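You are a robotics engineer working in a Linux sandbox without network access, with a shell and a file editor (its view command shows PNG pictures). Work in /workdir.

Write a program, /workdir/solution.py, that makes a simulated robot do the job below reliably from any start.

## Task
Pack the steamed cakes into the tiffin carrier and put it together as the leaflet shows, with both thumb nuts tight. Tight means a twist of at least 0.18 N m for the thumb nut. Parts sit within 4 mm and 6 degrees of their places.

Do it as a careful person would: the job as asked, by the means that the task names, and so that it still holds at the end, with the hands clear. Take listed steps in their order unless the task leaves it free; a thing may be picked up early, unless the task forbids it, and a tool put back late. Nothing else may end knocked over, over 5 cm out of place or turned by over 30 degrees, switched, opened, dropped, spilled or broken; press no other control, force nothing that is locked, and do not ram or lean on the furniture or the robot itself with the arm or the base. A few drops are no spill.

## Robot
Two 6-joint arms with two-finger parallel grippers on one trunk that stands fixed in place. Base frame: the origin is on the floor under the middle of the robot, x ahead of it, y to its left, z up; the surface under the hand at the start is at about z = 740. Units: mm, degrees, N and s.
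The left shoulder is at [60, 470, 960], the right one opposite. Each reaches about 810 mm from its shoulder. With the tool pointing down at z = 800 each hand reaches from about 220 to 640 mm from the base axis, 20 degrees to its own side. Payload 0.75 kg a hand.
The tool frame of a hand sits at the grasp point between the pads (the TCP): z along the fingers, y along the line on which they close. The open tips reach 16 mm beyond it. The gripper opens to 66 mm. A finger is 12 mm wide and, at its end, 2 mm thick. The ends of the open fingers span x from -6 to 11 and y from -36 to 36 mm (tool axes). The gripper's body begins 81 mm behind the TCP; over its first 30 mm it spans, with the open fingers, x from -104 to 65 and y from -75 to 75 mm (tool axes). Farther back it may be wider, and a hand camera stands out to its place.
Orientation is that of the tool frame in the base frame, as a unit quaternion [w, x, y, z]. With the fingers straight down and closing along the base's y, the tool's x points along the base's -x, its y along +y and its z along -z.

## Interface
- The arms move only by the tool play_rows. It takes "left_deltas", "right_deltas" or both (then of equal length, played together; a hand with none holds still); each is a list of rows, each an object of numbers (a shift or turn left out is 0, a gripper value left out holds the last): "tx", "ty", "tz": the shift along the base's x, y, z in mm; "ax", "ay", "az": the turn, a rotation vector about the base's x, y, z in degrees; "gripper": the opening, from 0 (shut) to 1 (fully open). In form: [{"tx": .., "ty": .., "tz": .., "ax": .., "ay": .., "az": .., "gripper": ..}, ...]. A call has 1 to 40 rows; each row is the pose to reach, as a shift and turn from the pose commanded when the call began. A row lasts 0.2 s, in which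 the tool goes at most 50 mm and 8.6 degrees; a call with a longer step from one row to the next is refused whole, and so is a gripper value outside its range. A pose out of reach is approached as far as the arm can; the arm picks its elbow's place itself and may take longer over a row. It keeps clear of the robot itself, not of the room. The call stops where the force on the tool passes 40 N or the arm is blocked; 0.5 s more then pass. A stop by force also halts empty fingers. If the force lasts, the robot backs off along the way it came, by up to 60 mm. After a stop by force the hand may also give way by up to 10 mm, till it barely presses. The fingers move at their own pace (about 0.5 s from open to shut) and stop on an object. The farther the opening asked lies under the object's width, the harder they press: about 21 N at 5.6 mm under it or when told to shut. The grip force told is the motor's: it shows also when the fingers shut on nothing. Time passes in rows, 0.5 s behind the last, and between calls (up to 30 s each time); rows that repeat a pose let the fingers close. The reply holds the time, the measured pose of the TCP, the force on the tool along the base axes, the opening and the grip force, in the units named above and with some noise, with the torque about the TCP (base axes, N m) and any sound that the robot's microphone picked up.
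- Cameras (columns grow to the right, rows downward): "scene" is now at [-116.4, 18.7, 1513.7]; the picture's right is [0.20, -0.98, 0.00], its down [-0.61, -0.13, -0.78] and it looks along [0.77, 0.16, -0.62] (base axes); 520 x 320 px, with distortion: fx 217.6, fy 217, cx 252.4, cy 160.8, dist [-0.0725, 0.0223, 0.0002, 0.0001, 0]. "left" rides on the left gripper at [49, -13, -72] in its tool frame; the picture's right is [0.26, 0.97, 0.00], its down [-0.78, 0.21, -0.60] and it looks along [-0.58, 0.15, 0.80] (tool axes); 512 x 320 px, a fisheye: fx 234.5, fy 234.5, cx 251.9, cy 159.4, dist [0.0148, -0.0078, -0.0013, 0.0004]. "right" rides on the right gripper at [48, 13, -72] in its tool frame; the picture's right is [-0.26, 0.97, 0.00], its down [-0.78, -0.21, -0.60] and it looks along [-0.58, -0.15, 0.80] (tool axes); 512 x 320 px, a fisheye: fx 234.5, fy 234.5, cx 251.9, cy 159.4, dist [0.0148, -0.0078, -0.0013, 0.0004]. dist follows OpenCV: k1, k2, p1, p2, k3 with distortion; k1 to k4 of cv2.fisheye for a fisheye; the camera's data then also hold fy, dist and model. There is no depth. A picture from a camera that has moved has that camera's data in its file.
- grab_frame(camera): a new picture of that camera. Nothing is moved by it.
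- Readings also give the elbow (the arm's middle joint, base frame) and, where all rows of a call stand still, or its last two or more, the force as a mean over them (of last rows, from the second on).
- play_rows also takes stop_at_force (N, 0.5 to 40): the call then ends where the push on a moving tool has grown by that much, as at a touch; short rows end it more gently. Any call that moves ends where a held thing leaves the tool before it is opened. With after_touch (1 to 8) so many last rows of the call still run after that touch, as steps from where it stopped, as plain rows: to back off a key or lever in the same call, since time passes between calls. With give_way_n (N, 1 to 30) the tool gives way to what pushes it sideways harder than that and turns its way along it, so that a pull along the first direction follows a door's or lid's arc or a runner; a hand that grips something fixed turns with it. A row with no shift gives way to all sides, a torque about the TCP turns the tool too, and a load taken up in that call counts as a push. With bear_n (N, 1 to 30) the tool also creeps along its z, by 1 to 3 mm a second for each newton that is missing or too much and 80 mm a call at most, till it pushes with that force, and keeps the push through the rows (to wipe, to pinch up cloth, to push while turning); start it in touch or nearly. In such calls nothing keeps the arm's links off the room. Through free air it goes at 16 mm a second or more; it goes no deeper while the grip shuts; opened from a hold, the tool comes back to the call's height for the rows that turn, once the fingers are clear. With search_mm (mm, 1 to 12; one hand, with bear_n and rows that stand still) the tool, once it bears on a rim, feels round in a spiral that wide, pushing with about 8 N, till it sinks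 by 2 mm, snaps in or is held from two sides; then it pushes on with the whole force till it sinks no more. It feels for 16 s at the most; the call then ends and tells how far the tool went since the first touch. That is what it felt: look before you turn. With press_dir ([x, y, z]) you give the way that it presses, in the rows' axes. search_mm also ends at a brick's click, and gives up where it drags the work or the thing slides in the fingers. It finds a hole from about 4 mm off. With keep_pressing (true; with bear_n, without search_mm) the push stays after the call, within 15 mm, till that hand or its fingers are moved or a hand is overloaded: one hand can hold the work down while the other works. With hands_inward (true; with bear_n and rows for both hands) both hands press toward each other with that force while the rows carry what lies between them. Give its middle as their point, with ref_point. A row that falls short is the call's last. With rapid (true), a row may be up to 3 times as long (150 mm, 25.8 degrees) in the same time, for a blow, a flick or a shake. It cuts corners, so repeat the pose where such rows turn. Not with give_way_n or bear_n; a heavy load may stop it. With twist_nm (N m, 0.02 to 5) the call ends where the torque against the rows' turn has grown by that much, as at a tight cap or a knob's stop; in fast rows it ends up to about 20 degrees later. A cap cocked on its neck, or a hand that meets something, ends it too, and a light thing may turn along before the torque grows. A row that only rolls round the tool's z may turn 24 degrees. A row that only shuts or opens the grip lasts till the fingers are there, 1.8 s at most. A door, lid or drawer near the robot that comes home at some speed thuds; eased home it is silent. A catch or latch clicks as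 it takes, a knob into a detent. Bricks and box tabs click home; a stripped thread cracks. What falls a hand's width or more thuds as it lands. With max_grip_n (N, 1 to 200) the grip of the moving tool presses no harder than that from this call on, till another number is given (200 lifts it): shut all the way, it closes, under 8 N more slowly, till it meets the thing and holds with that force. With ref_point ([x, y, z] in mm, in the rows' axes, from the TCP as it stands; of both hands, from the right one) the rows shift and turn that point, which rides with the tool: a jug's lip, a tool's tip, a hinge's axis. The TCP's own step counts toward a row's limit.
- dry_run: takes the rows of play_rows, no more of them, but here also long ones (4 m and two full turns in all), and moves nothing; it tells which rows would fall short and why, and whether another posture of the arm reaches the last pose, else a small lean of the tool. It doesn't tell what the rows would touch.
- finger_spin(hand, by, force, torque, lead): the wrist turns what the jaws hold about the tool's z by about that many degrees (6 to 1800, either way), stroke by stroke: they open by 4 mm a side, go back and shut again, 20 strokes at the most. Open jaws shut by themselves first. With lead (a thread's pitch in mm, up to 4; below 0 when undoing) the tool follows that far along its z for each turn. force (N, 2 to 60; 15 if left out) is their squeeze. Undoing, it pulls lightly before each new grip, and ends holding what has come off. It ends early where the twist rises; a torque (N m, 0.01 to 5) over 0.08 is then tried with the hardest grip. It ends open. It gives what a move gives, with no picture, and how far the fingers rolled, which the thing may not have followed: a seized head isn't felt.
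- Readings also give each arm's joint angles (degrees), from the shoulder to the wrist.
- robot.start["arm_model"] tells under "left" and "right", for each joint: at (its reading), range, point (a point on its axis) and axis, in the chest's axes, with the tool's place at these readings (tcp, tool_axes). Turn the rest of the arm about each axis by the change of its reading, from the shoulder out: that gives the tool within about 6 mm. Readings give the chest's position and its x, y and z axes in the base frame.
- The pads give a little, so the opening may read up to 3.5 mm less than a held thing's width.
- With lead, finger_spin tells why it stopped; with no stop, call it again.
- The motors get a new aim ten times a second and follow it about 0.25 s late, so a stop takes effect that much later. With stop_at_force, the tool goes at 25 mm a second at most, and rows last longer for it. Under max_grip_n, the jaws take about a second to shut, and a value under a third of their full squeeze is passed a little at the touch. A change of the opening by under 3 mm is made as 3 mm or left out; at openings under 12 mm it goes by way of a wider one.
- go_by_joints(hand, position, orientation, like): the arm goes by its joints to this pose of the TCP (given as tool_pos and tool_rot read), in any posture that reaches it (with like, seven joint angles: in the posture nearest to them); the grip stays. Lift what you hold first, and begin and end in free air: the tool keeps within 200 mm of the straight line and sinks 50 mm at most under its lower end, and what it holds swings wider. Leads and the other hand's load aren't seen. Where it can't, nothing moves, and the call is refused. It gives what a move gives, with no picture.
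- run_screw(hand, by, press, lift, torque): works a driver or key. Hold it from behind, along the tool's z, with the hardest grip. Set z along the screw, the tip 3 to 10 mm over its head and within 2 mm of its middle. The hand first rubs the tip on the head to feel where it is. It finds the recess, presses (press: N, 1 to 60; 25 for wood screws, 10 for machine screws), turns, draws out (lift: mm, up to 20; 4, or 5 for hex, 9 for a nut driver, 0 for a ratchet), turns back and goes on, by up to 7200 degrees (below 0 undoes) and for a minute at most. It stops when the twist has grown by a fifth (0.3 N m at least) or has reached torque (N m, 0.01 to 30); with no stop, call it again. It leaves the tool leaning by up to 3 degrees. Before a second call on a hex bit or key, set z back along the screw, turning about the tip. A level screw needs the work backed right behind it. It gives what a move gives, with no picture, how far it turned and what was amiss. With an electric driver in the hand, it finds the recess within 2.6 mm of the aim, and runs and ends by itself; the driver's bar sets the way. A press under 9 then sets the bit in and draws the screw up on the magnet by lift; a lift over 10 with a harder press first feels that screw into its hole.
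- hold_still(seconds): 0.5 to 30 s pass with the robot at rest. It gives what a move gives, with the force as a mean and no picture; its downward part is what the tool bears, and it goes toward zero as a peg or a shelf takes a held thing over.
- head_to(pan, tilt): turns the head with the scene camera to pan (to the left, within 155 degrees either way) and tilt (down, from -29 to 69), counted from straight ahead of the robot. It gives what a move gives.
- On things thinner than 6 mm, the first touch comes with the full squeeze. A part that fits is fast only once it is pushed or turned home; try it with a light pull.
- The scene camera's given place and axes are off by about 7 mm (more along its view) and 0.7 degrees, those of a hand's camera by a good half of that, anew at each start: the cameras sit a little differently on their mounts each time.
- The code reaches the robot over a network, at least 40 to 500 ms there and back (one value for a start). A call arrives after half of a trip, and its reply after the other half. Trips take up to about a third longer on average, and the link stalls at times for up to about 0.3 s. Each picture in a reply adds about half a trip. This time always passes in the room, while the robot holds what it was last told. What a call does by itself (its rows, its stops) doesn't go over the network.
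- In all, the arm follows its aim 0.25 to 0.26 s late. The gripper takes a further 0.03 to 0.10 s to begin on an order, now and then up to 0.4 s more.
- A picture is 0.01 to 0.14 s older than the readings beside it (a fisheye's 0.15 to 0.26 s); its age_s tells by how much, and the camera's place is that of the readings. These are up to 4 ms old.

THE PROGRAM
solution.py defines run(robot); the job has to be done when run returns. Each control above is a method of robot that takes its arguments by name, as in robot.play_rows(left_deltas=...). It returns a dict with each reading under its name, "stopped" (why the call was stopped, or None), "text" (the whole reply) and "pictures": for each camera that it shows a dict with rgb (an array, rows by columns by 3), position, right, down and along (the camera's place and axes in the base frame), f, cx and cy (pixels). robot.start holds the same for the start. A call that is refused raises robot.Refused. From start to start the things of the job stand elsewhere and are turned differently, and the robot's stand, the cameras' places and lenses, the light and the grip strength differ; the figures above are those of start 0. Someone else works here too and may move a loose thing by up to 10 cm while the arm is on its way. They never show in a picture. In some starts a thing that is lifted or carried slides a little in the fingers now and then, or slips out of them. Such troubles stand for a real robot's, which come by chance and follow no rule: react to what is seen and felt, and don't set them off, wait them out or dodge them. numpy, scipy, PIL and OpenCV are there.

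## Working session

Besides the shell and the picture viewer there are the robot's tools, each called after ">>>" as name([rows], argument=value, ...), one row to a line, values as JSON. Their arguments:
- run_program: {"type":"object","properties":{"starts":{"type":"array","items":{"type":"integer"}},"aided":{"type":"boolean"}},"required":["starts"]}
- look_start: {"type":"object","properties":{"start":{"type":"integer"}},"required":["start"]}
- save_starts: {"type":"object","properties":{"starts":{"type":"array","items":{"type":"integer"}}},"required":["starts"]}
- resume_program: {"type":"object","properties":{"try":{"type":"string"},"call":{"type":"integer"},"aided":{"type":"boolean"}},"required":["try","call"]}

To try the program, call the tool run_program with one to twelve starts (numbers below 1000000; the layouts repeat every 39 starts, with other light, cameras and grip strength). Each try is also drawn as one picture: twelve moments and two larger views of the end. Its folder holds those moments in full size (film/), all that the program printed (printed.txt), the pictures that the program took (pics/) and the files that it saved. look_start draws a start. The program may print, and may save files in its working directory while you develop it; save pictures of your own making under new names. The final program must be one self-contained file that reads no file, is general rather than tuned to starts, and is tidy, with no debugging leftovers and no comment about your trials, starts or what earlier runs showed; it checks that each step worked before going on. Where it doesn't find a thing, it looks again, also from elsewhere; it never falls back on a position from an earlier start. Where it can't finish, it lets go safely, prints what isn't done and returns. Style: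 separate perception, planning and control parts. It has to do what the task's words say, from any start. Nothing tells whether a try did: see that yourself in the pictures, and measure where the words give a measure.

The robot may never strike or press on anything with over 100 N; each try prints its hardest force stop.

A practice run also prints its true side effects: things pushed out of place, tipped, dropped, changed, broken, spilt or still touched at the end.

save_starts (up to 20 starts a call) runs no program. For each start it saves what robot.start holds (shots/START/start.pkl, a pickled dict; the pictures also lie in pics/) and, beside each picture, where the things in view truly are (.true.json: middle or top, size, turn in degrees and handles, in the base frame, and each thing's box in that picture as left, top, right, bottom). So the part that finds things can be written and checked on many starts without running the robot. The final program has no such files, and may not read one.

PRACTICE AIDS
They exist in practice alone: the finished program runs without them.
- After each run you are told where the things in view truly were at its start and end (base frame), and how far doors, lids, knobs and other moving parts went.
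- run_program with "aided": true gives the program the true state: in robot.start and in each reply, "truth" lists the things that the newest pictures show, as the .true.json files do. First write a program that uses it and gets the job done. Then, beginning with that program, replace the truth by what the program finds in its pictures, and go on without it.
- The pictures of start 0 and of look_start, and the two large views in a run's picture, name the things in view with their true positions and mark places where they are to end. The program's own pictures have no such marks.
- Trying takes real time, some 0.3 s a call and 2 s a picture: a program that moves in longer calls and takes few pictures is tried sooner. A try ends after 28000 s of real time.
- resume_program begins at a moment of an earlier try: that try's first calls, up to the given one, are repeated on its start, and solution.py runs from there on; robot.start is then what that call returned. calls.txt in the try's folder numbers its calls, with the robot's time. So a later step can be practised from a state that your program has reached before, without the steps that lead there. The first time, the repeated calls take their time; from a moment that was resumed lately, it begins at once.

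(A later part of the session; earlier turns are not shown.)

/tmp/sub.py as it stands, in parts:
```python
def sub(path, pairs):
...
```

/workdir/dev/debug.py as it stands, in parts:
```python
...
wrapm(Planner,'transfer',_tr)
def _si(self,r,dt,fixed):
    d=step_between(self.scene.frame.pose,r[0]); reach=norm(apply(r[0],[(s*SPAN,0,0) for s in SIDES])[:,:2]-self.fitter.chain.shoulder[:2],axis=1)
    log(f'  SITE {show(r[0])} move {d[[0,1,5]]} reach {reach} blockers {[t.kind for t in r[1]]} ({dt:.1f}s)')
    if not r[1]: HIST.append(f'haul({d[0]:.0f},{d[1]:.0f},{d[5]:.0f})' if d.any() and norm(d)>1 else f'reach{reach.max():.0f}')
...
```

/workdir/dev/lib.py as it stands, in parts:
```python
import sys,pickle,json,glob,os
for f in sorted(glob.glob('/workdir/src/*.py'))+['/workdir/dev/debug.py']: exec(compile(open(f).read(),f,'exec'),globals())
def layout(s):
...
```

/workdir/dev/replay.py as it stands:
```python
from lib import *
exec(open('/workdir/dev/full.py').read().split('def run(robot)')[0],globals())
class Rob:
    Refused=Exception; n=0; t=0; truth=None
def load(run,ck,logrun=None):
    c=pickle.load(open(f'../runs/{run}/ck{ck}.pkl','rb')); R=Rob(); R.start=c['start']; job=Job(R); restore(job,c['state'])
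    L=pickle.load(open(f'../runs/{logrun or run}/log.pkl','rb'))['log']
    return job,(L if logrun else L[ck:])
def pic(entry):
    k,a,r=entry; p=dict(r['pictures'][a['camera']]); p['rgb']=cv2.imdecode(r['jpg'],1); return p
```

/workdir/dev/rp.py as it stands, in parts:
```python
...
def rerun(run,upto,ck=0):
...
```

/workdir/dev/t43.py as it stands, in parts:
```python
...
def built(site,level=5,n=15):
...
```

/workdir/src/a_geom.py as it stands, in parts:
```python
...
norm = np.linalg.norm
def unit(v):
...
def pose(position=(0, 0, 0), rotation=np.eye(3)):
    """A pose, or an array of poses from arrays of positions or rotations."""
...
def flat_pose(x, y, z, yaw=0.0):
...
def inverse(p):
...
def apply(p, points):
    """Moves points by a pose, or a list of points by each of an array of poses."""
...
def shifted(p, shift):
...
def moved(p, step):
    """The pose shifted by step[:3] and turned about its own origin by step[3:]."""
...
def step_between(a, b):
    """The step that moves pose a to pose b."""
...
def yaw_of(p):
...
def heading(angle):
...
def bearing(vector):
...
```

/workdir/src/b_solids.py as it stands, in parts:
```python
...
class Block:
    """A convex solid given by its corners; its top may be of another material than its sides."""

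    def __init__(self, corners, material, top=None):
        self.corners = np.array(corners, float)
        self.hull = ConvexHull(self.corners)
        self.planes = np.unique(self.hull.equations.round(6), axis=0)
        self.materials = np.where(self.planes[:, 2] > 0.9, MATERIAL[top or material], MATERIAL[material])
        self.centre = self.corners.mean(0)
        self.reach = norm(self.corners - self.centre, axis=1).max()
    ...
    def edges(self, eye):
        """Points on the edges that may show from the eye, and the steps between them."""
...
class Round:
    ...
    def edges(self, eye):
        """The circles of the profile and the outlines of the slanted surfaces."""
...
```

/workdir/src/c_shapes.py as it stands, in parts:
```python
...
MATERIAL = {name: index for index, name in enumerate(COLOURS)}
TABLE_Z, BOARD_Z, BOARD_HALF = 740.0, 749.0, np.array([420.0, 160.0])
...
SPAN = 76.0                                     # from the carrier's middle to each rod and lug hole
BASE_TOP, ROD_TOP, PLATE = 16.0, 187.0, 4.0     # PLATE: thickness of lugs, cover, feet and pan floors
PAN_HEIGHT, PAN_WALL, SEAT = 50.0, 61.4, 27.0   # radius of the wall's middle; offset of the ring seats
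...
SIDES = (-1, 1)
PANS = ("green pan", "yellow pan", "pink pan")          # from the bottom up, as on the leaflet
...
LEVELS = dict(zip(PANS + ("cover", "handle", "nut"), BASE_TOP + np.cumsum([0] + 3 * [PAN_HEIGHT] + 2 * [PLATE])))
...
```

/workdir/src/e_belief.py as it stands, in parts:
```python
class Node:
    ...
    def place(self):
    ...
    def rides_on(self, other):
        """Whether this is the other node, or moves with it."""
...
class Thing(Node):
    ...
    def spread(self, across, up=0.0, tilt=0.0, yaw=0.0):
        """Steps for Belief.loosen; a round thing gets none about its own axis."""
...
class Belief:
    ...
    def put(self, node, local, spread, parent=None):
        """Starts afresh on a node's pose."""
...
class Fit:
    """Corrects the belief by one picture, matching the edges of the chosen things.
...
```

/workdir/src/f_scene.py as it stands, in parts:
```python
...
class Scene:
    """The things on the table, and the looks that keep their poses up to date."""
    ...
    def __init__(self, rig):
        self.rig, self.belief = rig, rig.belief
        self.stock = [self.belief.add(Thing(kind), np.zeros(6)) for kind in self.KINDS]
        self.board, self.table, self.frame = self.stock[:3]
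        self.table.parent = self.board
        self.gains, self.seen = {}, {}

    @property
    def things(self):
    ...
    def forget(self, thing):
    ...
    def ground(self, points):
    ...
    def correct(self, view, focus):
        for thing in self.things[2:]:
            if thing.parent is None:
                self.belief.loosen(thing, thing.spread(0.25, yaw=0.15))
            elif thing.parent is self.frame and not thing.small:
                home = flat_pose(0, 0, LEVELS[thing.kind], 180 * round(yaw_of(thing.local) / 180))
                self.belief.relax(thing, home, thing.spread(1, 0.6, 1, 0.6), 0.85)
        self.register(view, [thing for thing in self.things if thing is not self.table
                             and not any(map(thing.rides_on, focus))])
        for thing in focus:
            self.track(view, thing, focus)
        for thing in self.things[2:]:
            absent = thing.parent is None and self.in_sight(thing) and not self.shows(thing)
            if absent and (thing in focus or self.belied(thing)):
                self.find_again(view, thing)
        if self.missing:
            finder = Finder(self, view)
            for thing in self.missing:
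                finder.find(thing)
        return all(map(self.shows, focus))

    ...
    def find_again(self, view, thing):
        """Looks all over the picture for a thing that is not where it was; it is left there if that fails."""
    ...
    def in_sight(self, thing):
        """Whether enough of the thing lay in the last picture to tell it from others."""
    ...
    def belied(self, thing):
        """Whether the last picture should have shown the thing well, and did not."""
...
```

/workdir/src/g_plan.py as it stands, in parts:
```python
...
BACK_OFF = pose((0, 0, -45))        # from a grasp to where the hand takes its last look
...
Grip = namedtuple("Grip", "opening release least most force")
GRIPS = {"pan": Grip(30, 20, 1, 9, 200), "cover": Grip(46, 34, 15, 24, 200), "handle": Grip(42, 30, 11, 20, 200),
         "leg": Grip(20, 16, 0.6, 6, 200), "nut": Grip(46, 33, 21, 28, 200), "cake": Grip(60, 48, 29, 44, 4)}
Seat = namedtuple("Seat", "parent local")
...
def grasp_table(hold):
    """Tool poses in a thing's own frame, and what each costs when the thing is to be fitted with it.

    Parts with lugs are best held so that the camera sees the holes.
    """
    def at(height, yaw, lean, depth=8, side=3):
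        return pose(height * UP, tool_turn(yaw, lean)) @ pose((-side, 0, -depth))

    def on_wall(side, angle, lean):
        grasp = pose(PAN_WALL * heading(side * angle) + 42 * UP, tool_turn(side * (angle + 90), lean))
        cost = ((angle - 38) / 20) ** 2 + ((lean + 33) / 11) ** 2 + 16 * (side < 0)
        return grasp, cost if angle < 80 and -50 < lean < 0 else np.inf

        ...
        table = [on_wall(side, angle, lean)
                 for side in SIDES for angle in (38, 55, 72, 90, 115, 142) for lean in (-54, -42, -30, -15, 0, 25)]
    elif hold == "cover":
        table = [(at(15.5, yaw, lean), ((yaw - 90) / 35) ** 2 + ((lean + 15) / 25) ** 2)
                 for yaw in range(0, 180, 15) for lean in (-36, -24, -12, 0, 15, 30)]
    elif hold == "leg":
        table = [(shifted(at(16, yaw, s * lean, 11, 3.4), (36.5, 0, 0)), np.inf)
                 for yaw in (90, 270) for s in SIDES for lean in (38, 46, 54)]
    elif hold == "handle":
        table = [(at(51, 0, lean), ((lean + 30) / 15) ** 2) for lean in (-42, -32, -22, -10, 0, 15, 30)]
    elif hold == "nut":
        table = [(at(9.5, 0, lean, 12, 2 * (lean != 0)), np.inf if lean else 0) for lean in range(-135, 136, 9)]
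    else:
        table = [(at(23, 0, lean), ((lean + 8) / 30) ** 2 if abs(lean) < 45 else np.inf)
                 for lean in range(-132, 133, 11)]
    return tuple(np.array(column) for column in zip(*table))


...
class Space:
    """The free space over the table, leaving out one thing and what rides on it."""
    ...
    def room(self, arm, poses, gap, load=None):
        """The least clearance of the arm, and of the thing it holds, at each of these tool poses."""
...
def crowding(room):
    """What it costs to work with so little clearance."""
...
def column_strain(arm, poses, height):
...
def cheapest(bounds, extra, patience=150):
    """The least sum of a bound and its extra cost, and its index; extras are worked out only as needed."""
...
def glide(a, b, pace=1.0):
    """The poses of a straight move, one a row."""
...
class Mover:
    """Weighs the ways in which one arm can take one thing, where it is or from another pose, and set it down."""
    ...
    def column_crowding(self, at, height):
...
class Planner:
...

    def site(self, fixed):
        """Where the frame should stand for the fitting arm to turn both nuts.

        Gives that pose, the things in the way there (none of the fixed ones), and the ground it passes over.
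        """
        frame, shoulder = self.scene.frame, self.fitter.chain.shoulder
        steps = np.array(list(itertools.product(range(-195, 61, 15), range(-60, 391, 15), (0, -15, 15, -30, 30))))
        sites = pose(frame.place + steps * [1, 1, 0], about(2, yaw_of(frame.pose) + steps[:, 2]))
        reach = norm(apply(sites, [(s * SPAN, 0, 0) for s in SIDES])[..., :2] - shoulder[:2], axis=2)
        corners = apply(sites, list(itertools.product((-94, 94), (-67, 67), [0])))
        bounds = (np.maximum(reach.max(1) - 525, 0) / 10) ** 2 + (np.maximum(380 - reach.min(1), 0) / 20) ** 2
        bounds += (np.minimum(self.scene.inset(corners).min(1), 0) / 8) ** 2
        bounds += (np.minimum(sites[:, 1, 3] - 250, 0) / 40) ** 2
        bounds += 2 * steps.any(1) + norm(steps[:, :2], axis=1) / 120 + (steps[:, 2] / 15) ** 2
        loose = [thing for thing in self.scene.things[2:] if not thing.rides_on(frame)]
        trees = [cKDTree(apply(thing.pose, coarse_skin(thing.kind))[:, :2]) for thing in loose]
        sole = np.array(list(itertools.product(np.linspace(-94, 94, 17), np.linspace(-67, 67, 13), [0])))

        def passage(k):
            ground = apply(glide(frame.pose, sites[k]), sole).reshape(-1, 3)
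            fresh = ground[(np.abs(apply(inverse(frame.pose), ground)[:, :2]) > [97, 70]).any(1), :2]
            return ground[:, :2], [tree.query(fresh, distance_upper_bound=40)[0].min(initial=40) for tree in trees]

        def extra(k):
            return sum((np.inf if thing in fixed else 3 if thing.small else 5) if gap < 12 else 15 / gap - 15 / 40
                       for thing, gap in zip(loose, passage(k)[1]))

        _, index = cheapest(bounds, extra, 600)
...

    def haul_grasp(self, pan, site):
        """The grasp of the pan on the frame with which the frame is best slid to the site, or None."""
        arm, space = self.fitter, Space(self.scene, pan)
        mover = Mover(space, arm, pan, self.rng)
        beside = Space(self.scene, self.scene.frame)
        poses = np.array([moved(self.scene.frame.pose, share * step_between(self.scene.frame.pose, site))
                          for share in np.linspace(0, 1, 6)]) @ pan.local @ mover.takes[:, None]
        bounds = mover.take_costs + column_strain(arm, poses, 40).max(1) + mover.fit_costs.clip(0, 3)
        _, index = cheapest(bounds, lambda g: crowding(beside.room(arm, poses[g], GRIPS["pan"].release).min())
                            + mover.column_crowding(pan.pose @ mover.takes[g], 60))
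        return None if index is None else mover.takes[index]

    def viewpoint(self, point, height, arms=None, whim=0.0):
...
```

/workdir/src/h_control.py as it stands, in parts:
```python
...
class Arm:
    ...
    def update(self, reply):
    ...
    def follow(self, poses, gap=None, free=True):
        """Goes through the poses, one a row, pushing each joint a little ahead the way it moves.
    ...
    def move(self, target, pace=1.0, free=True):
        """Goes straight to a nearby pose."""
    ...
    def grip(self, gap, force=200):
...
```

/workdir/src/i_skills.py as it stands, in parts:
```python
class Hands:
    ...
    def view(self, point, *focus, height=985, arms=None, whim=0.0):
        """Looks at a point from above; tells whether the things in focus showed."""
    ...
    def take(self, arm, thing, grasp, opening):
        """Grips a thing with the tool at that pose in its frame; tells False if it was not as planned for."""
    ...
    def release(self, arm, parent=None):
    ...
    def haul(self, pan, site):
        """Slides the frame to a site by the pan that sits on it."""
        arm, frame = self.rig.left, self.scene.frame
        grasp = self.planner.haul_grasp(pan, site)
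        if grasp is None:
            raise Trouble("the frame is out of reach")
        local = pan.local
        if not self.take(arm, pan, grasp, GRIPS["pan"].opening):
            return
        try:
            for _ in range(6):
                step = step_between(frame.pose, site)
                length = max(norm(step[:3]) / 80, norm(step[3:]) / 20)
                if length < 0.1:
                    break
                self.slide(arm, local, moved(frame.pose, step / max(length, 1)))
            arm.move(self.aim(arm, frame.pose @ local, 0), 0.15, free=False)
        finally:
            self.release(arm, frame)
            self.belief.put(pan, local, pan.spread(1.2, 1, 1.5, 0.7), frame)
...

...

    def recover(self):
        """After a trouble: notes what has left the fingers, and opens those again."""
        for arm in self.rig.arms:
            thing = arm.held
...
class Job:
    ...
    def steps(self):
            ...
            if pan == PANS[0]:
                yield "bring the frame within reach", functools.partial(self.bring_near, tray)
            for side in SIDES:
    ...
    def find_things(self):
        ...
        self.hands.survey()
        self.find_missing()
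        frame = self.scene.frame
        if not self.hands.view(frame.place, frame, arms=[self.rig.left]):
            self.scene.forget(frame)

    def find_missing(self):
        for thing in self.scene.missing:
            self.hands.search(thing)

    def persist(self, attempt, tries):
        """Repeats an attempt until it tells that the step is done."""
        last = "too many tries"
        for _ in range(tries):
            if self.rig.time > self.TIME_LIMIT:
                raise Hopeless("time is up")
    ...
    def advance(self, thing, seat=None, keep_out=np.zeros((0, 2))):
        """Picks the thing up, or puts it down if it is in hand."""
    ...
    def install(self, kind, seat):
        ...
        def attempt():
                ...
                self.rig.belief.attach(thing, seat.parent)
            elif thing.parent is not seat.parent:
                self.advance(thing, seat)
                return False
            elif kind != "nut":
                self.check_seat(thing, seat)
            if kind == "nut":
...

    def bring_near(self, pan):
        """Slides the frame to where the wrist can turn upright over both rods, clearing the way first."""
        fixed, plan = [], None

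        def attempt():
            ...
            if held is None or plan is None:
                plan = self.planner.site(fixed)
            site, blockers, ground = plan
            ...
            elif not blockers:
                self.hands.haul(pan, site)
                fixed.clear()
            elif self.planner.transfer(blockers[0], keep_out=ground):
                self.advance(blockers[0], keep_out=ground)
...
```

```bash
cd /workdir/dev; cat eq.py; cat > t44.py <<'E'
# share of yaw-telling edges in the frame's tracked looks
from rp import *
import replay as _r; _r.LOUD=False; _r.DRAW=False; import lib as _l; _l.LOUD=False; _l.DRAW=False
_l.print=lambda *a,**k: None
sup=Fit.support; cur={}
def support(self,*things):
    r=sup(self,*things)
    if cur.get('on') and things[0].kind=='frame':
        mine=np.isin(self.edges['owner'],[self.things.index(t) for t in things])
        out=[]
        for names in (('steel',),('steel','wood','knob','thread','hole')):
            k=mine&np.isin(self.edges['material'],[MATERIAL[x] for x in names]).any(1); out+=[k.sum(),round(self.good[k].mean(),2) if k.any() else 1]
        print(run_,cur['R'].n,len(things),cur['held'],r[0],round(r[1],2),*out,flush=True)
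    return r
Fit.support=support
tr=Scene.track
def track(self,view,thing,focus):
    cur.update(on=True,R=self.rig.robot,held=getattr(self.rig.left.held,'family','-')); tr(self,view,thing,focus); cur['on']=False
Scene.track=track
for run_ in sys.argv[1:]:
    try: rerun(run_,5000)
    except IndexError: pass
E
ls ../runs | grep 031 | tr '\n' ' '; R=($(ls ../runs | grep 031)); (OMP_NUM_THREADS=1 python3 t44.py ${R[@]:0:6} > /tmp/t44a.txt 2>&1 &); (OMP_NUM_THREADS=1 python3 t44.py ${R[@]:6:6} > /tmp/t44b.txt 2>&1 &) ; grep -h "PLAN.*pick" ../runs/03[01]_*/log.txt | awk '{for(i=1;i<=NF;i++) if($i=="cost" && $(i+1)>38) print}' | cut -c1-200; grep -h PRINT ../runs/0[23]*/log.txt | sort | uniq -c | sort -rn | head -40
```

```text
# records what the code asks for in a replay; SRC picks the sources
from rp import *
import replay as _r,lib as _l,io,contextlib; _r.DRAW=_l.DRAW=False
ASK=[]; _c=Rig.call
def c(self,control,**a):
    ASK.append((self.robot.n,[[r.get(k,0) for k in('tx','ty','tz','ax','ay','az','gripper')] for r in a.get('left_deltas') or a.get('right_deltas') or []])); return _c(self,control,**a)
Rig.call=c
job,R=rerun(sys.argv[1],int(sys.argv[2]),0)
worst=[]
for n,rows in ASK:
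    if n<len(R.L):
        a=R.L[n][1]; was=[[r.get(k,0) for k in('tx','ty','tz','ax','ay','az','gripper')] for r in a.get('left_deltas') or a.get('right_deltas') or []]
        worst.append((n+1,np.abs(np.array(rows)-was).max() if len(rows)==len(was) else 99))
print(sys.argv[1],'calls',R.n,'first differences',[(n,round(float(d),2)) for n,d in worst if d>.01][:8])
031_start236 031_start237 031_start243 031_start247 031_start251 031_start254 031_start257 031_start260 031_start265 031_start269 031_start270 031_start272   PLAN brown cake [302.9 329.7 753.8] yaw -116.8 tilt 80.8 left pick -> park [390.1 457.6 751.7] yaw 30.0 tilt 9.0 cost 61.4 lean 26>46 (1.0s)
  PLAN brown cake [550.5 280.6 782.9] yaw -137.4 tilt 73.6 left pick -> park [427.7 455.3 749. ] yaw 60.0 tilt 0.0 cost 65.6 lean 42>33 (1.2s)
  PLAN brown cake [555.9 278.1 782.8] yaw -137.7 tilt 74.4 left pick -> park [427.7 455.4 749. ] yaw 60.0 tilt 0.0 cost 65.9 lean 41>33 (1.0s)
  PLAN nut [308.  187.4 751.9] yaw -57.4 tilt 90.4 left pick -> park [403.  225.1 761.8] yaw 90.0 tilt 90.0 cost 44.0 lean 19>18 (5.1s)
  PLAN nut [420.6 189.6 760.6] yaw -29.6 tilt 90.1 left pick -> park [372.2 350.9 750.9] yaw 90.0 tilt 18.0 cost 86.5 lean 18>54 (5.6s)
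  PLAN nut [328.1 230.2 760.9] yaw 150.3 tilt 89.8 left pick -> park [321.8 316.6 750.9] yaw -150.0 tilt 18.0 cost 95.6 lean 23>54 (6.9s)
  PLAN nut [306.6 102.1 764. ] yaw -173.4 tilt 171.1 left pick -> park [353.6  32.5 761.8] yaw -120.0 tilt 90.0 cost 140.9 lean 39>45 (4.3s)
  PLAN yellow pan [659.5 -31.  749. ] yaw -92.0 tilt 0.0 right pick -> park [605.5  -7.9 749. ] yaw 75.0 tilt 0.0 cost 49.8 lean 43>43 (0.4s)
  PLAN yellow pan [605.9  -5.2 749. ] yaw -74.6 tilt 0.0 right pick -> park [605.2  -8.1 749. ] yaw 75.0 tilt 0.0 cost 39.5 lean 42>42 (0.9s)
  PLAN yellow pan [614.1 -47.6 749. ] yaw -89.7 tilt 0.0 right pick -> park [604.8  -8.4 749. ] yaw 75.0 tilt 0.0 cost 38.1 lean 42>42 (0.4s)
  PLAN yellow pan [631.  -33.8 749. ] yaw -90.0 tilt 0.0 right pick -> park [610.2   4.4 749. ] yaw 90.0 tilt 0.0 cost 40.1 lean 42>42 (0.5s)
  PLAN yellow pan [624.5 -32.1 749. ] yaw -87.5 tilt 0.0 right pick -> park [610.5   4.8 749. ] yaw 90.0 tilt 0.0 cost 39.2 lean 42>42 (0.4s)
  PLAN nut [329.  213.5 758.3] yaw 175.5 tilt 172.4 left pick -> park [410.6 284.9 761.8] yaw 90.0 tilt 90.0 cost 128.3 lean 38>45 (5.9s)
  PLAN nut [337.8 179.4 763.1] yaw -180.0 tilt 179.6 left pick -> park [384.6 384.9 761.8] yaw -120.0 tilt 90.0 cost 115.8 lean 45>45 (6.3s)
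  PLAN nut [518.8 226.9 932.9] yaw 54.9 tilt 98.1 left pick -> park [417.1 467.9 761.8] yaw 0.0 tilt 90.0 cost 46.3 lean 28>36 (5.2s)
  PLAN nut [603.4 -97.9 761.8] yaw 60.6 tilt 89.0 right pick -> park [391.4 -11.6 761.8] yaw 90.0 tilt 90.0 cost 43.2 lean 28>27 (3.3s)
     40 PRINT The carrier is packed and put together, and both thumb nuts are tight.
      9 PRINT Trying again: the nut is not where it was.
      7 PRINT Trying again: the fingers missed the nut.
      5 PRINT Trying again: the brown cake is not where it was.
      4 PRINT Trying again: the yellow pan does not go down the rods.
      4 PRINT Trying again: the pink cake is not where it was.
      4 PRINT Trying again: the nut is not on its rod.
      4 PRINT Trying again: the left arm was stopped: stopped in row 6 (left hand): the held thing left the tool; the commanded pose is now the measured one.
      4 PRINT Trying again: the left arm was stopped: stopped in row 5 (left hand): the held thing left the tool; the commanded pose is now the measured one.
      3 PRINT Trying again: the pink pan does not go down the rods.
      3 PRINT Trying again: the green pan does not go down the rods.
      2 PRINT Trying again: the handle does not sit right.
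      2 PRINT Trying again: the handle does not go down the rods.
      2 PRINT Trying again: the frame is not where it was.
      2 PRINT Trying again: the brown cake does not sit right.
      1 PRINT robot 796s real 1609s cpu 101s calls 372 haul(-30,195,-0) reach529 gc/r:8 yp/r:10 bc/r:7 pc/r:7
      1 PRINT robot 628s real 1083s cpu 149s calls 219 gp/l:13 han/l:7 nut/l:11 haul(-165,45,-15) haul(-165,45,-15) haul(-165,45,-15) haul(-195,45,0) haul(-195,45,-0) pp/l:6 haul(-30,15,-0)
      1 PRINT robot 590s real 1178s cpu 78s calls 253 han/l:6 nut/l:8 haul(-120,15,-15) reach538 gc/r:14 yp/r:55 yp/l:20 yp/l:7
      1 PRINT robot 5469s real 14823s cpu 325s calls 3882 gp/l:8 haul(-30,45,-0) reach529 gc/r:8 yp/r:10 bc/r:8 pp/l:6 pc/r:7 nut/l:12 nut/l:7 nut/l:8 nut/l:16
      1 PRINT robot 394s real 699s cpu 52s calls 184 han/l:6 nut/l:9 haul(-120,15,-15) reach530 gc/r:14
      1 PRINT robot 316s real 502s cpu 15s calls 167 nut/l:6 nut/l:6 nut/l:6
      1 PRINT robot 280s real 384s cpu 9s calls 124 gp/l:7
      1 PRINT robot 217s real 412s cpu 32s calls 109 han/l:7
      1 PRINT robot 1952s real 4677s cpu 231s calls 1173 gp/l:7 gp/l:7 gp/l:7 gp/l:8 han/l:6 nut/l:9 nut/l:9 haul(-150,0,0) haul(-15,0,-0) reach540 gc/r:20 yp/r:47 yp/l:8 bc/r:19 pc/r:55 pc/l:8 nut/l:16 nut/l:6
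      1 PRINT robot 1808s real 4253s cpu 207s calls 1109 pp/l:8 haul(-30,210,-0) reach531 gc/l:16 gc/r:11 yp/r:35 yp/l:8 yp/l:9 bc/r:10 pc/r:10 cov/r:8 cov/l:9
      1 PRINT robot 1717s real 4381s cpu 126s calls 708 han/l:6 nut/l:8 haul(-120,15,-15) reach533 gc/r:13 yp/r:63 yp/r:64 yp/r:34 bc/r:13 pc/r:12 nut/l:9 nut/l:11
      1 PRINT robot 1712s real 4831s cpu 247s calls 811 han/l:7 haul(-45,135,30) reach520 gc/r:8 yp/r:8 bc/l:5 bc/r:7 pc/r:7 nut/l:6 nut/l:20
      1 PRINT robot 1689s real 4703s cpu 166s calls 801 haul(-30,210,-0) reach525 gc/r:9 yp/r:10 bc/l:4 bc/r:7 pc/l:5 pc/r:17 nut/l:7
      1 PRINT robot 1658s real 4431s cpu 122s calls 726 haul(15,195,-15) reach538 gc/r:10 yp/r:11 bc/l:7 bc/r:9 pc/r:10 nut/l:7 nut/l:7
      1 PRINT robot 1622s real 4506s cpu 171s calls 749 haul(0,75,-0) reach532 gc/l:8 gc/r:10 yp/r:9 bc/r:8 pc/r:9 nut/l:36 nut/l:35 nut/l:35 nut/l:25
      1 PRINT robot 1615s real 3486s cpu 136s calls 798 pp/l:7 han/l:8 haul(-90,120,-0) reach532 gc/r:11 yp/r:33 yp/r:36 yp/r:12 bc/r:9 pc/r:9 nut/l:8
      1 PRINT robot 1593s real 4689s cpu 135s calls 803 gp/l:7 pp/l:8 haul(0,285,-0) reach543 gc/r:14 yp/r:36 yp/l:8 bc/r:13 pc/r:13
      1 PRINT robot 1588s real 3328s cpu 174s calls 731 han/l:7 nut/l:8 haul(-120,45,-0) reach528 gc/l:13 gc/r:16 yp/r:37 yp/l:8 bc/r:14 pp/l:7 pc/r:14 nut/l:8
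      1 PRINT robot 156s real 120s cpu 7s calls 69
      1 PRINT robot 1538s real 3885s cpu 130s calls 707 nut/l:9 haul(-30,240,-0) reach532 gc/l:8 gc/r:11 yp/r:65 yp/r:35 bc/r:9 pc/r:9 nut/l:6
      1 PRINT robot 1526s real 3943s cpu 134s calls 668 haul(15,165,-15) reach533 gc/r:10 yp:9 bc/l:5 bc/r:9 pc/r:9 nut/l:9
      1 PRINT robot 1522s real 4474s cpu 188s calls 744 haul(-15,255,0) reach532 gc/r:9 yp/r:12 bc/l:9 bc/r:8 pc/r:8 nut/l:7
      1 PRINT robot 1482s real 3685s cpu 135s calls 713 haul(-15,240,0) reach528 gc/l:6 gc/r:10 gc:9 yp/r:10 bc/l:7 bc/r:9 pc/l:5 pc/r:8 cov/r:10 nut/l:7
      1 PRINT robot 1480s real 4278s cpu 133s calls 726 haul(30,225,-0) reach530 gc/r:8 yp/r:7 bc/l:4 bc/r:7 pc/l:4 pc/r:7 nut/l:5 nut/l:6
      1 PRINT robot 1480s real 4159s cpu 154s calls 755 han/l:6 haul(0,150,-15) pp/l:7 haul(-30,15,0) reach527 gc/r:15 yp/l:10 bc/r:12 pc/r:10 pc:8 han/l:18 nut/l:12
```

```bash
cd /workdir; cat /tmp/sub.py; cat > /tmp/e1.py <<'E'
import sys; sys.path.insert(0,'/tmp')
from sub import sub
sub('/workdir/src/g_plan.py',[
('''         "leg": Grip(20, 16, 0.6, 6, 200), "nut": Grip(46, 33, 21, 28, 200), "cake": Grip(60, 48, 29, 44, 4)}''',
 '''         "leg": Grip(20, 16, 0.6, 6, 200), "nut": Grip(46, 33, 21, 28, 200), "cake": Grip(60, 48, 29, 44, 4),
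         "frame": Grip(40, 38, 16, 26, 200)}'''),
('''    Parts with lugs are best held so that the camera sees the holes.
''','''    Parts with lugs are best held so that the camera sees the holes. The frame is held by the lowest pan's lug.
'''),
('''    elif hold == "handle":
        table = [(at(51''','''    elif hold == "frame":
        table = [(shifted(at(BASE_TOP + PAN_HEIGHT - PLATE / 2, 0, lean, 10), (SPAN + 6, 0, 0)), 0) for lean in (-50, -54)]
    elif hold == "handle":
        table = [(at(51'''),
('''    def site(self, fixed):
        """Where the frame should stand for the fitting arm to turn both nuts.

        Gives that pose, the things in the way there (none of the fixed ones), and the ground it passes over.
        """
        frame, shoulder = self.scene.frame, self.fitter.chain.shoulder
        steps = np.array(list(itertools.product(range(-195, 61, 15), range(-60, 391, 15), (0, -15, 15, -30, 30))))
''','''    def shade(self, thing, sites):
        """How far, from 0 to 1, a thing lies behind the carrier at each site, as the fitting arm comes to it."""
        offset = thing.place - sites[..., :3, 3]
        sideways = np.cross(heading(bearing(sites[..., :3, 3] - self.fitter.chain.shoulder)), offset)[..., 2]
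        return np.clip((offset[..., 0] - 40) / 30, 0, 1) * np.clip((150 - np.abs(sideways)) / 30, 0, 1)

    def is_hidden(self, thing):
        """Whether a thing lies behind the carrier, where no hand gets at it with room to spare."""
        if thing.place[2] > BOARD_Z + BASE_TOP - 2 or not self.shade(thing, self.scene.frame.pose):
            return False
        space = Space(self.scene, thing)
        return all(Mover(space, arm, thing, self.rng).take_costs.min() > 30 for arm in self.arms)

    def site(self, handhold, fixed):
        """Where the frame should stand for the fitting arm to turn both nuts and to get at the loose things.

        Gives that pose, the things in the way there (none of the fixed ones), and the ground it passes over.
        """
        frame, shoulder = self.scene.frame, self.fitter.chain.shoulder
        loose = [thing for thing in self.scene.things[2:] if not thing.rides_on(frame)]
        steps = np.array(list(itertools.product(range(-195, 61, 15), range(-165, 391, 15), (0, -15, 15, -30, 30))))
'''),
('''        bounds += 2 * steps.any(1) + norm(steps[:, :2], axis=1) / 120 + (steps[:, 2] / 15) ** 2
        loose = [thing for thing in self.scene.things[2:] if not thing.rides_on(frame)]
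''','''        bounds += sum(self.shade(thing, sites) * (45 if thing in fixed else 4 * thing.small) for thing in loose)
        bounds += (15 if handhold is frame else 2) * steps.any(1)
        bounds += norm(steps[:, :2], axis=1) / 120 + (steps[:, 2] / 15) ** 2
'''),
('''            return sum((np.inf if thing in fixed else 3 if thing.small else 5) if gap < 12 else 15 / gap - 15 / 40
                       for thing, gap in zip(loose, passage(k)[1]))
''','''            cost = sum((np.inf if thing in fixed else 3 if thing.small else 5) if gap < 12 else 15 / gap - 15 / 40
                       for thing, gap in zip(loose, passage(k)[1]))
            towed = handhold is frame and steps[k].any() and np.isfinite(cost)
            return np.inf if towed and self.haul_grasp(frame, sites[k]) is None else cost
'''),
('''    def haul_grasp(self, pan, site):
        """The grasp of the pan on the frame with which the frame is best slid to the site, or None."""
        arm, space = self.fitter, Space(self.scene, pan)
        mover = Mover(space, arm, pan, self.rng)
        beside = Space(self.scene, self.scene.frame)
        poses = np.array([moved(self.scene.frame.pose, share * step_between(self.scene.frame.pose, site))
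                          for share in np.linspace(0, 1, 6)]) @ pan.local @ mover.takes[:, None]
        bounds = mover.take_costs + column_strain(arm, poses, 40).max(1) + mover.fit_costs.clip(0, 3)
        _, index = cheapest(bounds, lambda g: crowding(beside.room(arm, poses[g], GRIPS["pan"].release).min())
                            + mover.column_crowding(pan.pose @ mover.takes[g], 60))
        return None if index is None else mover.takes[index]
''','''    def haul_grasp(self, handhold, site):
        """The grasp of the frame, or of the pan on it, with which the frame is best slid to the site, or None."""
        arm, frame = self.fitter, self.scene.frame
        mover = Mover(Space(self.scene, None if handhold is frame else handhold), arm, handhold, self.rng)
        beside = Space(self.scene, frame)
        way = np.array([moved(frame.pose, share * step_between(frame.pose, site)) for share in np.linspace(0, 1, 6)])
        poses = way @ inverse(frame.pose) @ handhold.pose @ mover.takes[:, None]
        bounds = mover.take_costs + column_strain(arm, poses, 40).max(1) + mover.fit_costs.clip(0, 3)
        cost, index = cheapest(bounds, lambda g: crowding(beside.room(arm, poses[g], mover.grip.release).min())
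                               + mover.column_crowding(handhold.pose @ mover.takes[g], 60))
        return None if cost > (50 if handhold is frame else 500) else mover.takes[index]
'''),
])
sub('/workdir/src/i_skills.py',[
('''        """Slides the frame to a site by the pan that sits on it."""''','''        """Slides the frame to a site by the empty pan that sits on it."""'''),
('''    def recover(self):
''','''    def tow(self, site):
        """Slides the packed carrier to a site by its lowest lug, where the pull does not tip it."""
        arm, frame = self.rig.left, self.scene.frame
        if not self.take(arm, frame, self.planner.haul_grasp(frame, site), GRIPS["frame"].opening):
            return
        try:
            arm.follow(glide(frame.pose, site, 0.25) @ inverse(frame.local), free=False)
        finally:
            self.release(arm)
            self.belief.put(frame, flat_pose(*frame.place[:2], BOARD_Z, yaw_of(frame.pose)), frame.spread(4, yaw=4))
            arm.move(arm.pose @ BACK_OFF, 0.5)
            self.scene.astray = True

    def recover(self):
'''),
('''functools.partial(self.bring_near, tray)''','''functools.partial(self.relocate, tray)'''),
('''        self.find_missing()
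        frame = self.scene.frame
        if not self.hands.view(frame.place, frame, arms=[self.rig.left]):
            self.scene.forget(frame)

    def find_missing(self):
        for thing in self.scene.missing:
''','''        self.find_missing()
        self.check_frame()

    def check_frame(self):
        frame = self.scene.frame
        if frame.found and not self.hands.view(frame.place, frame, arms=[self.rig.left]):
            self.scene.forget(frame)
        self.scene.astray = False

    def find_missing(self):
        if self.scene.astray:
            self.check_frame()
        for thing in self.scene.missing:
'''),
('''            elif thing.parent is not seat.parent:
                self.advance(thing, seat)
''','''            elif thing.parent is not seat.parent:
                if self.fitted and not thing.held:
                    self.relocate(self.scene.frame, *filter(self.planner.is_hidden, [thing]))
                self.advance(thing, seat)
'''),
('''    def bring_near(self, pan):
        """Slides the frame to where the wrist can turn upright over both rods, clearing the way first."""
        fixed, plan = [], None
''','''    def relocate(self, handhold, *hidden):
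        """Slides the frame to where the wrist can turn upright over both rods, and away from things hidden behind it.

        It is held by its empty pan or, later, by a lug. What stands in the way is cleared first.
        """
        fixed, plan = list(hidden), None
'''),
('''self.planner.site(fixed)''','''self.planner.site(handhold, fixed)'''),
('''                self.hands.haul(pan, site)
                fixed.clear()
''','''                self.hands.tow(site) if handhold is self.scene.frame else self.hands.haul(handhold, site)
                fixed[:] = hidden
'''),
])
sub('/workdir/src/f_scene.py',[
('''        self.gains, self.seen = {}, {}
''','''        self.gains, self.seen = {}, {}
        self.astray = False     # the carrier may have moved, and is to be looked at from above
'''),
('''                self.find_again(view, thing)
        if self.missing:
''','''                self.find_again(view, thing)
        if self.in_sight(self.frame):
            self.astray = self.belied(self.frame)
        if self.missing:
'''),
])
E
python3 /tmp/e1.py; sed -n 1,80p src/a_geom.py; wc -l /tmp/t44?.txt
```

```text
def sub(path, pairs):
    s=open(path).read()
    for a,b in pairs:
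        assert s.count(a)==1,(path,a,s.count(a))
        s=s.replace(a,b)
    open(path,'w').write(s)
"""Packs six steamed cakes into a tiffin carrier and assembles it as its leaflet shows.

Units are mm, degrees, N and s; a pose is a 4 x 4 matrix in the robot's base frame.
The parts, in order: geometry, shapes, perception, planning, control, the job.
"""
import contextlib
import functools
import itertools
from collections import namedtuple

import cv2
import numpy as np
from scipy.spatial import ConvexHull, cKDTree
from scipy.spatial.transform import Rotation

# ======================================================================================
# Geometry
# ======================================================================================

UP = np.array([0.0, 0.0, 1.0])
norm = np.linalg.norm


def unit(v):
    v = np.asarray(v, float)
    return v / np.maximum(norm(v, axis=-1, keepdims=True), 1e-12)


def turn(vector):
    """Rotation matrix of a rotation vector."""
    return Rotation.from_rotvec(np.radians(vector)).as_matrix()


def turn_of(matrix):
    """Rotation vector of a rotation matrix or pose."""
    return np.degrees(Rotation.from_matrix(matrix[:3, :3]).as_rotvec())


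def about(axis, angle):
    """Rotation matrices about the x, y or z axis (0, 1 or 2), for one angle or an array of them."""
    c, s = np.cos(np.radians(angle)), np.sin(np.radians(angle))
    i, j = (axis + 1) % 3, (axis + 2) % 3
    result = np.zeros(np.shape(angle) + (3, 3))
    result[..., axis, axis] = 1
    result[..., i, i], result[..., i, j], result[..., j, i], result[..., j, j] = c, -s, s, c
    return result


def pose(position=(0, 0, 0), rotation=np.eye(3)):
    """A pose, or an array of poses from arrays of positions or rotations."""
    result = np.zeros(np.broadcast_shapes(np.shape(position)[:-1], rotation.shape[:-2]) + (4, 4))
    result[..., :3, :3], result[..., :3, 3], result[..., 3, 3] = rotation[..., :3, :3], position, 1
    return result


def flat_pose(x, y, z, yaw=0.0):
    return pose((x, y, z), about(2, yaw))


def inverse(p):
    return pose(-p[:3, :3].T @ p[:3, 3], p[:3, :3].T)


def apply(p, points):
    """Moves points by a pose, or a list of points by each of an array of poses."""
    return np.asarray(points) @ np.swapaxes(p[..., :3, :3], -1, -2) + (p[:3, 3] if p.ndim == 2 else p[..., None, :3, 3])


def shifted(p, shift):
    return pose(p[..., :3, 3] + shift, p)


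def raised(p, height):
    return shifted(p, np.multiply.outer(height, UP))


def moved(p, step):
    """The pose shifted by step[:3] and turned about its own origin by step[3:]."""
    return pose(p[:3, 3] + step[:3], turn(step[3:]) @ p[:3, :3])

  92 /tmp/t44a.txt
  87 /tmp/t44b.txt
 179 total
```

```bash
cd /workdir; cat > /tmp/e2.py <<'E'
import sys; sys.path.insert(0,'/tmp')
from sub import sub
sub('/workdir/src/g_plan.py',[
('''        return None if cost > (50 if handhold is frame else 500) else mover.takes[index]
''','''        return None if index is None or handhold is frame and cost > 50 else mover.takes[index]
'''),
('''        table = [(shifted(at(BASE_TOP + PAN_HEIGHT - PLATE / 2, 0, lean, 10), (SPAN + 6, 0, 0)), 0) for lean in (-50, -54)]
''','''        table = [(shifted(at(LEVELS[PANS[1]] - PLATE / 2, 0, lean, 10), (SPAN + 6, 0, 0)), 0) for lean in (-50, -54)]
''')])
sub('/workdir/dev/debug.py',[('def _si(self,r,dt,fixed):\n','def _si(self,r,dt,handhold,fixed):\n    if handhold is self.scene.frame and not fixed and norm(step_between(self.scene.frame.pose,r[0]))<1: return\n')])
E
python3 /tmp/e2.py; cd dev; cat > t45.py <<'E'
# recovery over a map of nut places behind the finished carrier
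from t43 import *
import lib
lib.print=lambda *a,**k: None
for x,y,yaw in eval(sys.argv[1]):
    print('site',x,y,yaw)
    for px in (x+85,x+105,x+125):
      if px>632: continue
      for py in range(y+100,y-161,-52):
        if 598<px<618: px2=595
        else: px2=px
        R,job,T=built(flat_pose(x,y,749,yaw)); sc=job.scene; t=T['nut']; P=job.planner
        job.rig.belief.put(t,pose((px2,py,sc.ground([px2,py,0]))),np.zeros(6)); t0=time.time()
        c0=Mover(Space(sc,t),job.rig.left,t,P.rng).take_costs.min(); hid=P.is_hidden(t)
        site,_,_=P.site(sc.frame,[t]*hid); dt=time.time()-t0
        g=P.haul_grasp(sc.frame,site); room=Space(sc).room(job.rig.left,(sc.frame.pose@g)[None],40) if g is not None else None
        d=step_between(sc.frame.pose,site); job.rig.belief.put(sc.frame,site,np.zeros(6))
        c1=Mover(Space(sc,t),job.rig.left,t,P.rng).take_costs.min()
        reach=norm(apply(site,[(s*SPAN,0,0) for s in SIDES])[:,:2]-[60,470],axis=1)
        print(f'  nut {px2},{py} cost {c0:.0f} hidden {hid} move {d[[0,1,5]]} -> {c1:.0f} reach {reach} lug room {room} {dt:.1f}s',flush=True)
E
OMP_NUM_THREADS=1 python3 t45.py "[(500,250,-90),(535,325,-90)]"; cat /tmp/t44?.txt | wc -l
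```

```text
site 500 250 -90
248Traceback (most recent call last):
  File "/workdir/dev/t45.py", line 15, in <module>
    site,_,_=P.site(sc.frame,[t]*hid); dt=time.time()-t0
             ~~~~~~^^^^^^^^^^^^^^^^^^
  File "/workdir/dev/debug.py", line 60, in g
    t0=time.process_time(); r=f(self,*a,**k)
                              ~^^^^^^^^^^^^^
  File "/workdir/src/g_plan.py", line 438, in site
    bounds += sum(self.shade(thing, sites) * (45 if thing in fixed else 4 * thing.small) for thing in loose)
              ~~~^^^^^^^^^^^^^^^^^^^^^^^^^^^^^^^^^^^^^^^^^^^^^^^^^^^^^^^^^^^^^^^^^^^^^^^^^^^^^^^^^^^^^^^^^^^
  File "/workdir/src/g_plan.py", line 438, in <genexpr>
    bounds += sum(self.shade(thing, sites) * (45 if thing in fixed else 4 * thing.small) for thing in loose)
                  ~~~~~~~~~~^^^^^^^^^^^^^^
  File "/workdir/src/g_plan.py", line 414, in shade
    sideways = np.cross(heading(bearing(sites[..., :3, 3] - self.fitter.chain.shoulder)), offset)[..., 2]
               ~~~~~~~~^^^^^^^^^^^^^^^^^^^^^^^^^^^^^^^^^^^^^^^^^^^^^^^^^^^^^^^^^^^^^^^^^^^^^^^^^^
    shape = broadcast(a[..., 0], b[..., 0]).shape
            ~~~~~~~~~^^^^^^^^^^^^^^^^^^^^^^
ValueError: shape mismatch: objects cannot be broadcast to a single shape.  Mismatch is between arg 0 with shape (3,) and arg 1 with shape (3420,).
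```

```bash
cd /workdir; python3 - <<'E'
import sys; sys.path.insert(0,'/tmp')
from sub import sub
sub('/workdir/src/g_plan.py',[
('''np.cross(heading(bearing(sites[..., :3, 3] - self.fitter.chain.shoulder)), offset)[..., 2]''','''np.cross(unit((sites[..., :3, 3] - self.fitter.chain.shoulder) * [1, 1, 0]), offset)[..., 2]''')])
E
cd dev; OMP_NUM_THREADS=1 python3 t45.py "[(500,250,-90),(535,325,-90)]"; cat /tmp/t44?.txt | wc -l
```

```text
site 500 250 -90
  nut 585,350 cost 55 hidden True move [-45.   0.   0.] -> 5 reach [420.4 493.6] lug room [6.4] 1.7s
  nut 585,298 cost 99 hidden True move [-90. -15.   0.] -> 5 reach [384.4 468.2] lug room [6.4] 2.9s
  nut 585,246 cost inf hidden True move [  0. 165.   0.] -> 4 reach [440.5 459.1] lug room [6.4] 2.4s
  nut 585,194 cost inf hidden True move [  0. 120.   0.] -> 5 reach [440.7 473.9] lug room [6.4] 1.9s
  nut 585,142 cost 89 hidden True move [15. 75.  0.] -> 5 reach [460.2 505.8] lug room [6.4] 1.2s
  nut 585,90 cost 8 hidden False move [0. 0. 0.] -> 8 reach [463.  530.3] lug room [6.4] 0.4s
  nut 595,350 cost 55 hidden True move [-15. -15.   0.] -> 6 reach [453.8 526.6] lug room [6.4] 1.3s
  nut 595,298 cost inf hidden True move [-90. -15.   0.] -> 6 reach [384.4 468.2] lug room [6.4] 2.0s
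  nut 595,246 cost inf hidden True move [  0. 165.   0.] -> 5 reach [440.5 459.1] lug room [6.4] 1.8s
  nut 595,194 cost inf hidden True move [  0. 120.   0.] -> 5 reach [440.7 473.9] lug room [6.4] 1.3s
  nut 595,142 cost inf hidden True move [15. 75.  0.] -> 6 reach [460.2 505.8] lug room [6.4] 1.0s
  nut 595,90 cost 10 hidden False move [0. 0. 0.] -> 10 reach [463.  530.3] lug room [6.4] 0.5s
  nut 625,350 cost inf hidden True move [0. 0. 0.] -> inf reach [463.  530.3] lug room [6.4] 0.8s
  nut 625,298 cost inf hidden True move [-60. -15.   0.] -> inf reach [411.9 491. ] lug room [6.4] 1.0s
  nut 625,246 cost inf hidden True move [  0. 165.   0.] -> 15 reach [440.5 459.1] lug room [6.4] 1.1s
  nut 625,194 cost inf hidden True move [ 30. 120.   0.] -> 13 reach [470.6 501.9] lug room [6.4] 0.6s
  nut 625,142 cost inf hidden True move [ 0. 90.  0.] -> 13 reach [443.3 485.8] lug room [6.4] 0.6s
  nut 625,90 cost 78 hidden True move [15. 45.  0.] -> 14 reach [465.6 519.6] lug room [6.4] 0.2s
site 535 325 -90
  nut 620,425 cost inf hidden True move [-15. -30.   0.] -> inf reach [470.5 524. ] lug room [6.4] 1.4s
  nut 620,373 cost inf hidden True move [-45. -60.   0.] -> inf reach [448.9 513.7] lug room [6.4] 2.0s
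  nut 620,321 cost inf hidden True move [-105.  -75.    0.] -> inf reach [397.  473.8] lug room [6.4] 2.1s
  nut 620,269 cost inf hidden True move [  0. 105.   0.] -> 69 reach [476.4 489. ] lug room [6.4] 1.4s
  nut 620,217 cost inf hidden True move [ 0. 60.  0.] -> 19 reach [475.1 501.5] lug room [6.4] 0.9s
  nut 620,165 cost 70 hidden True move [ 0. 30.  0.] -> 8 reach [476.6 512. ] lug room [6.4] 0.3s
309
```

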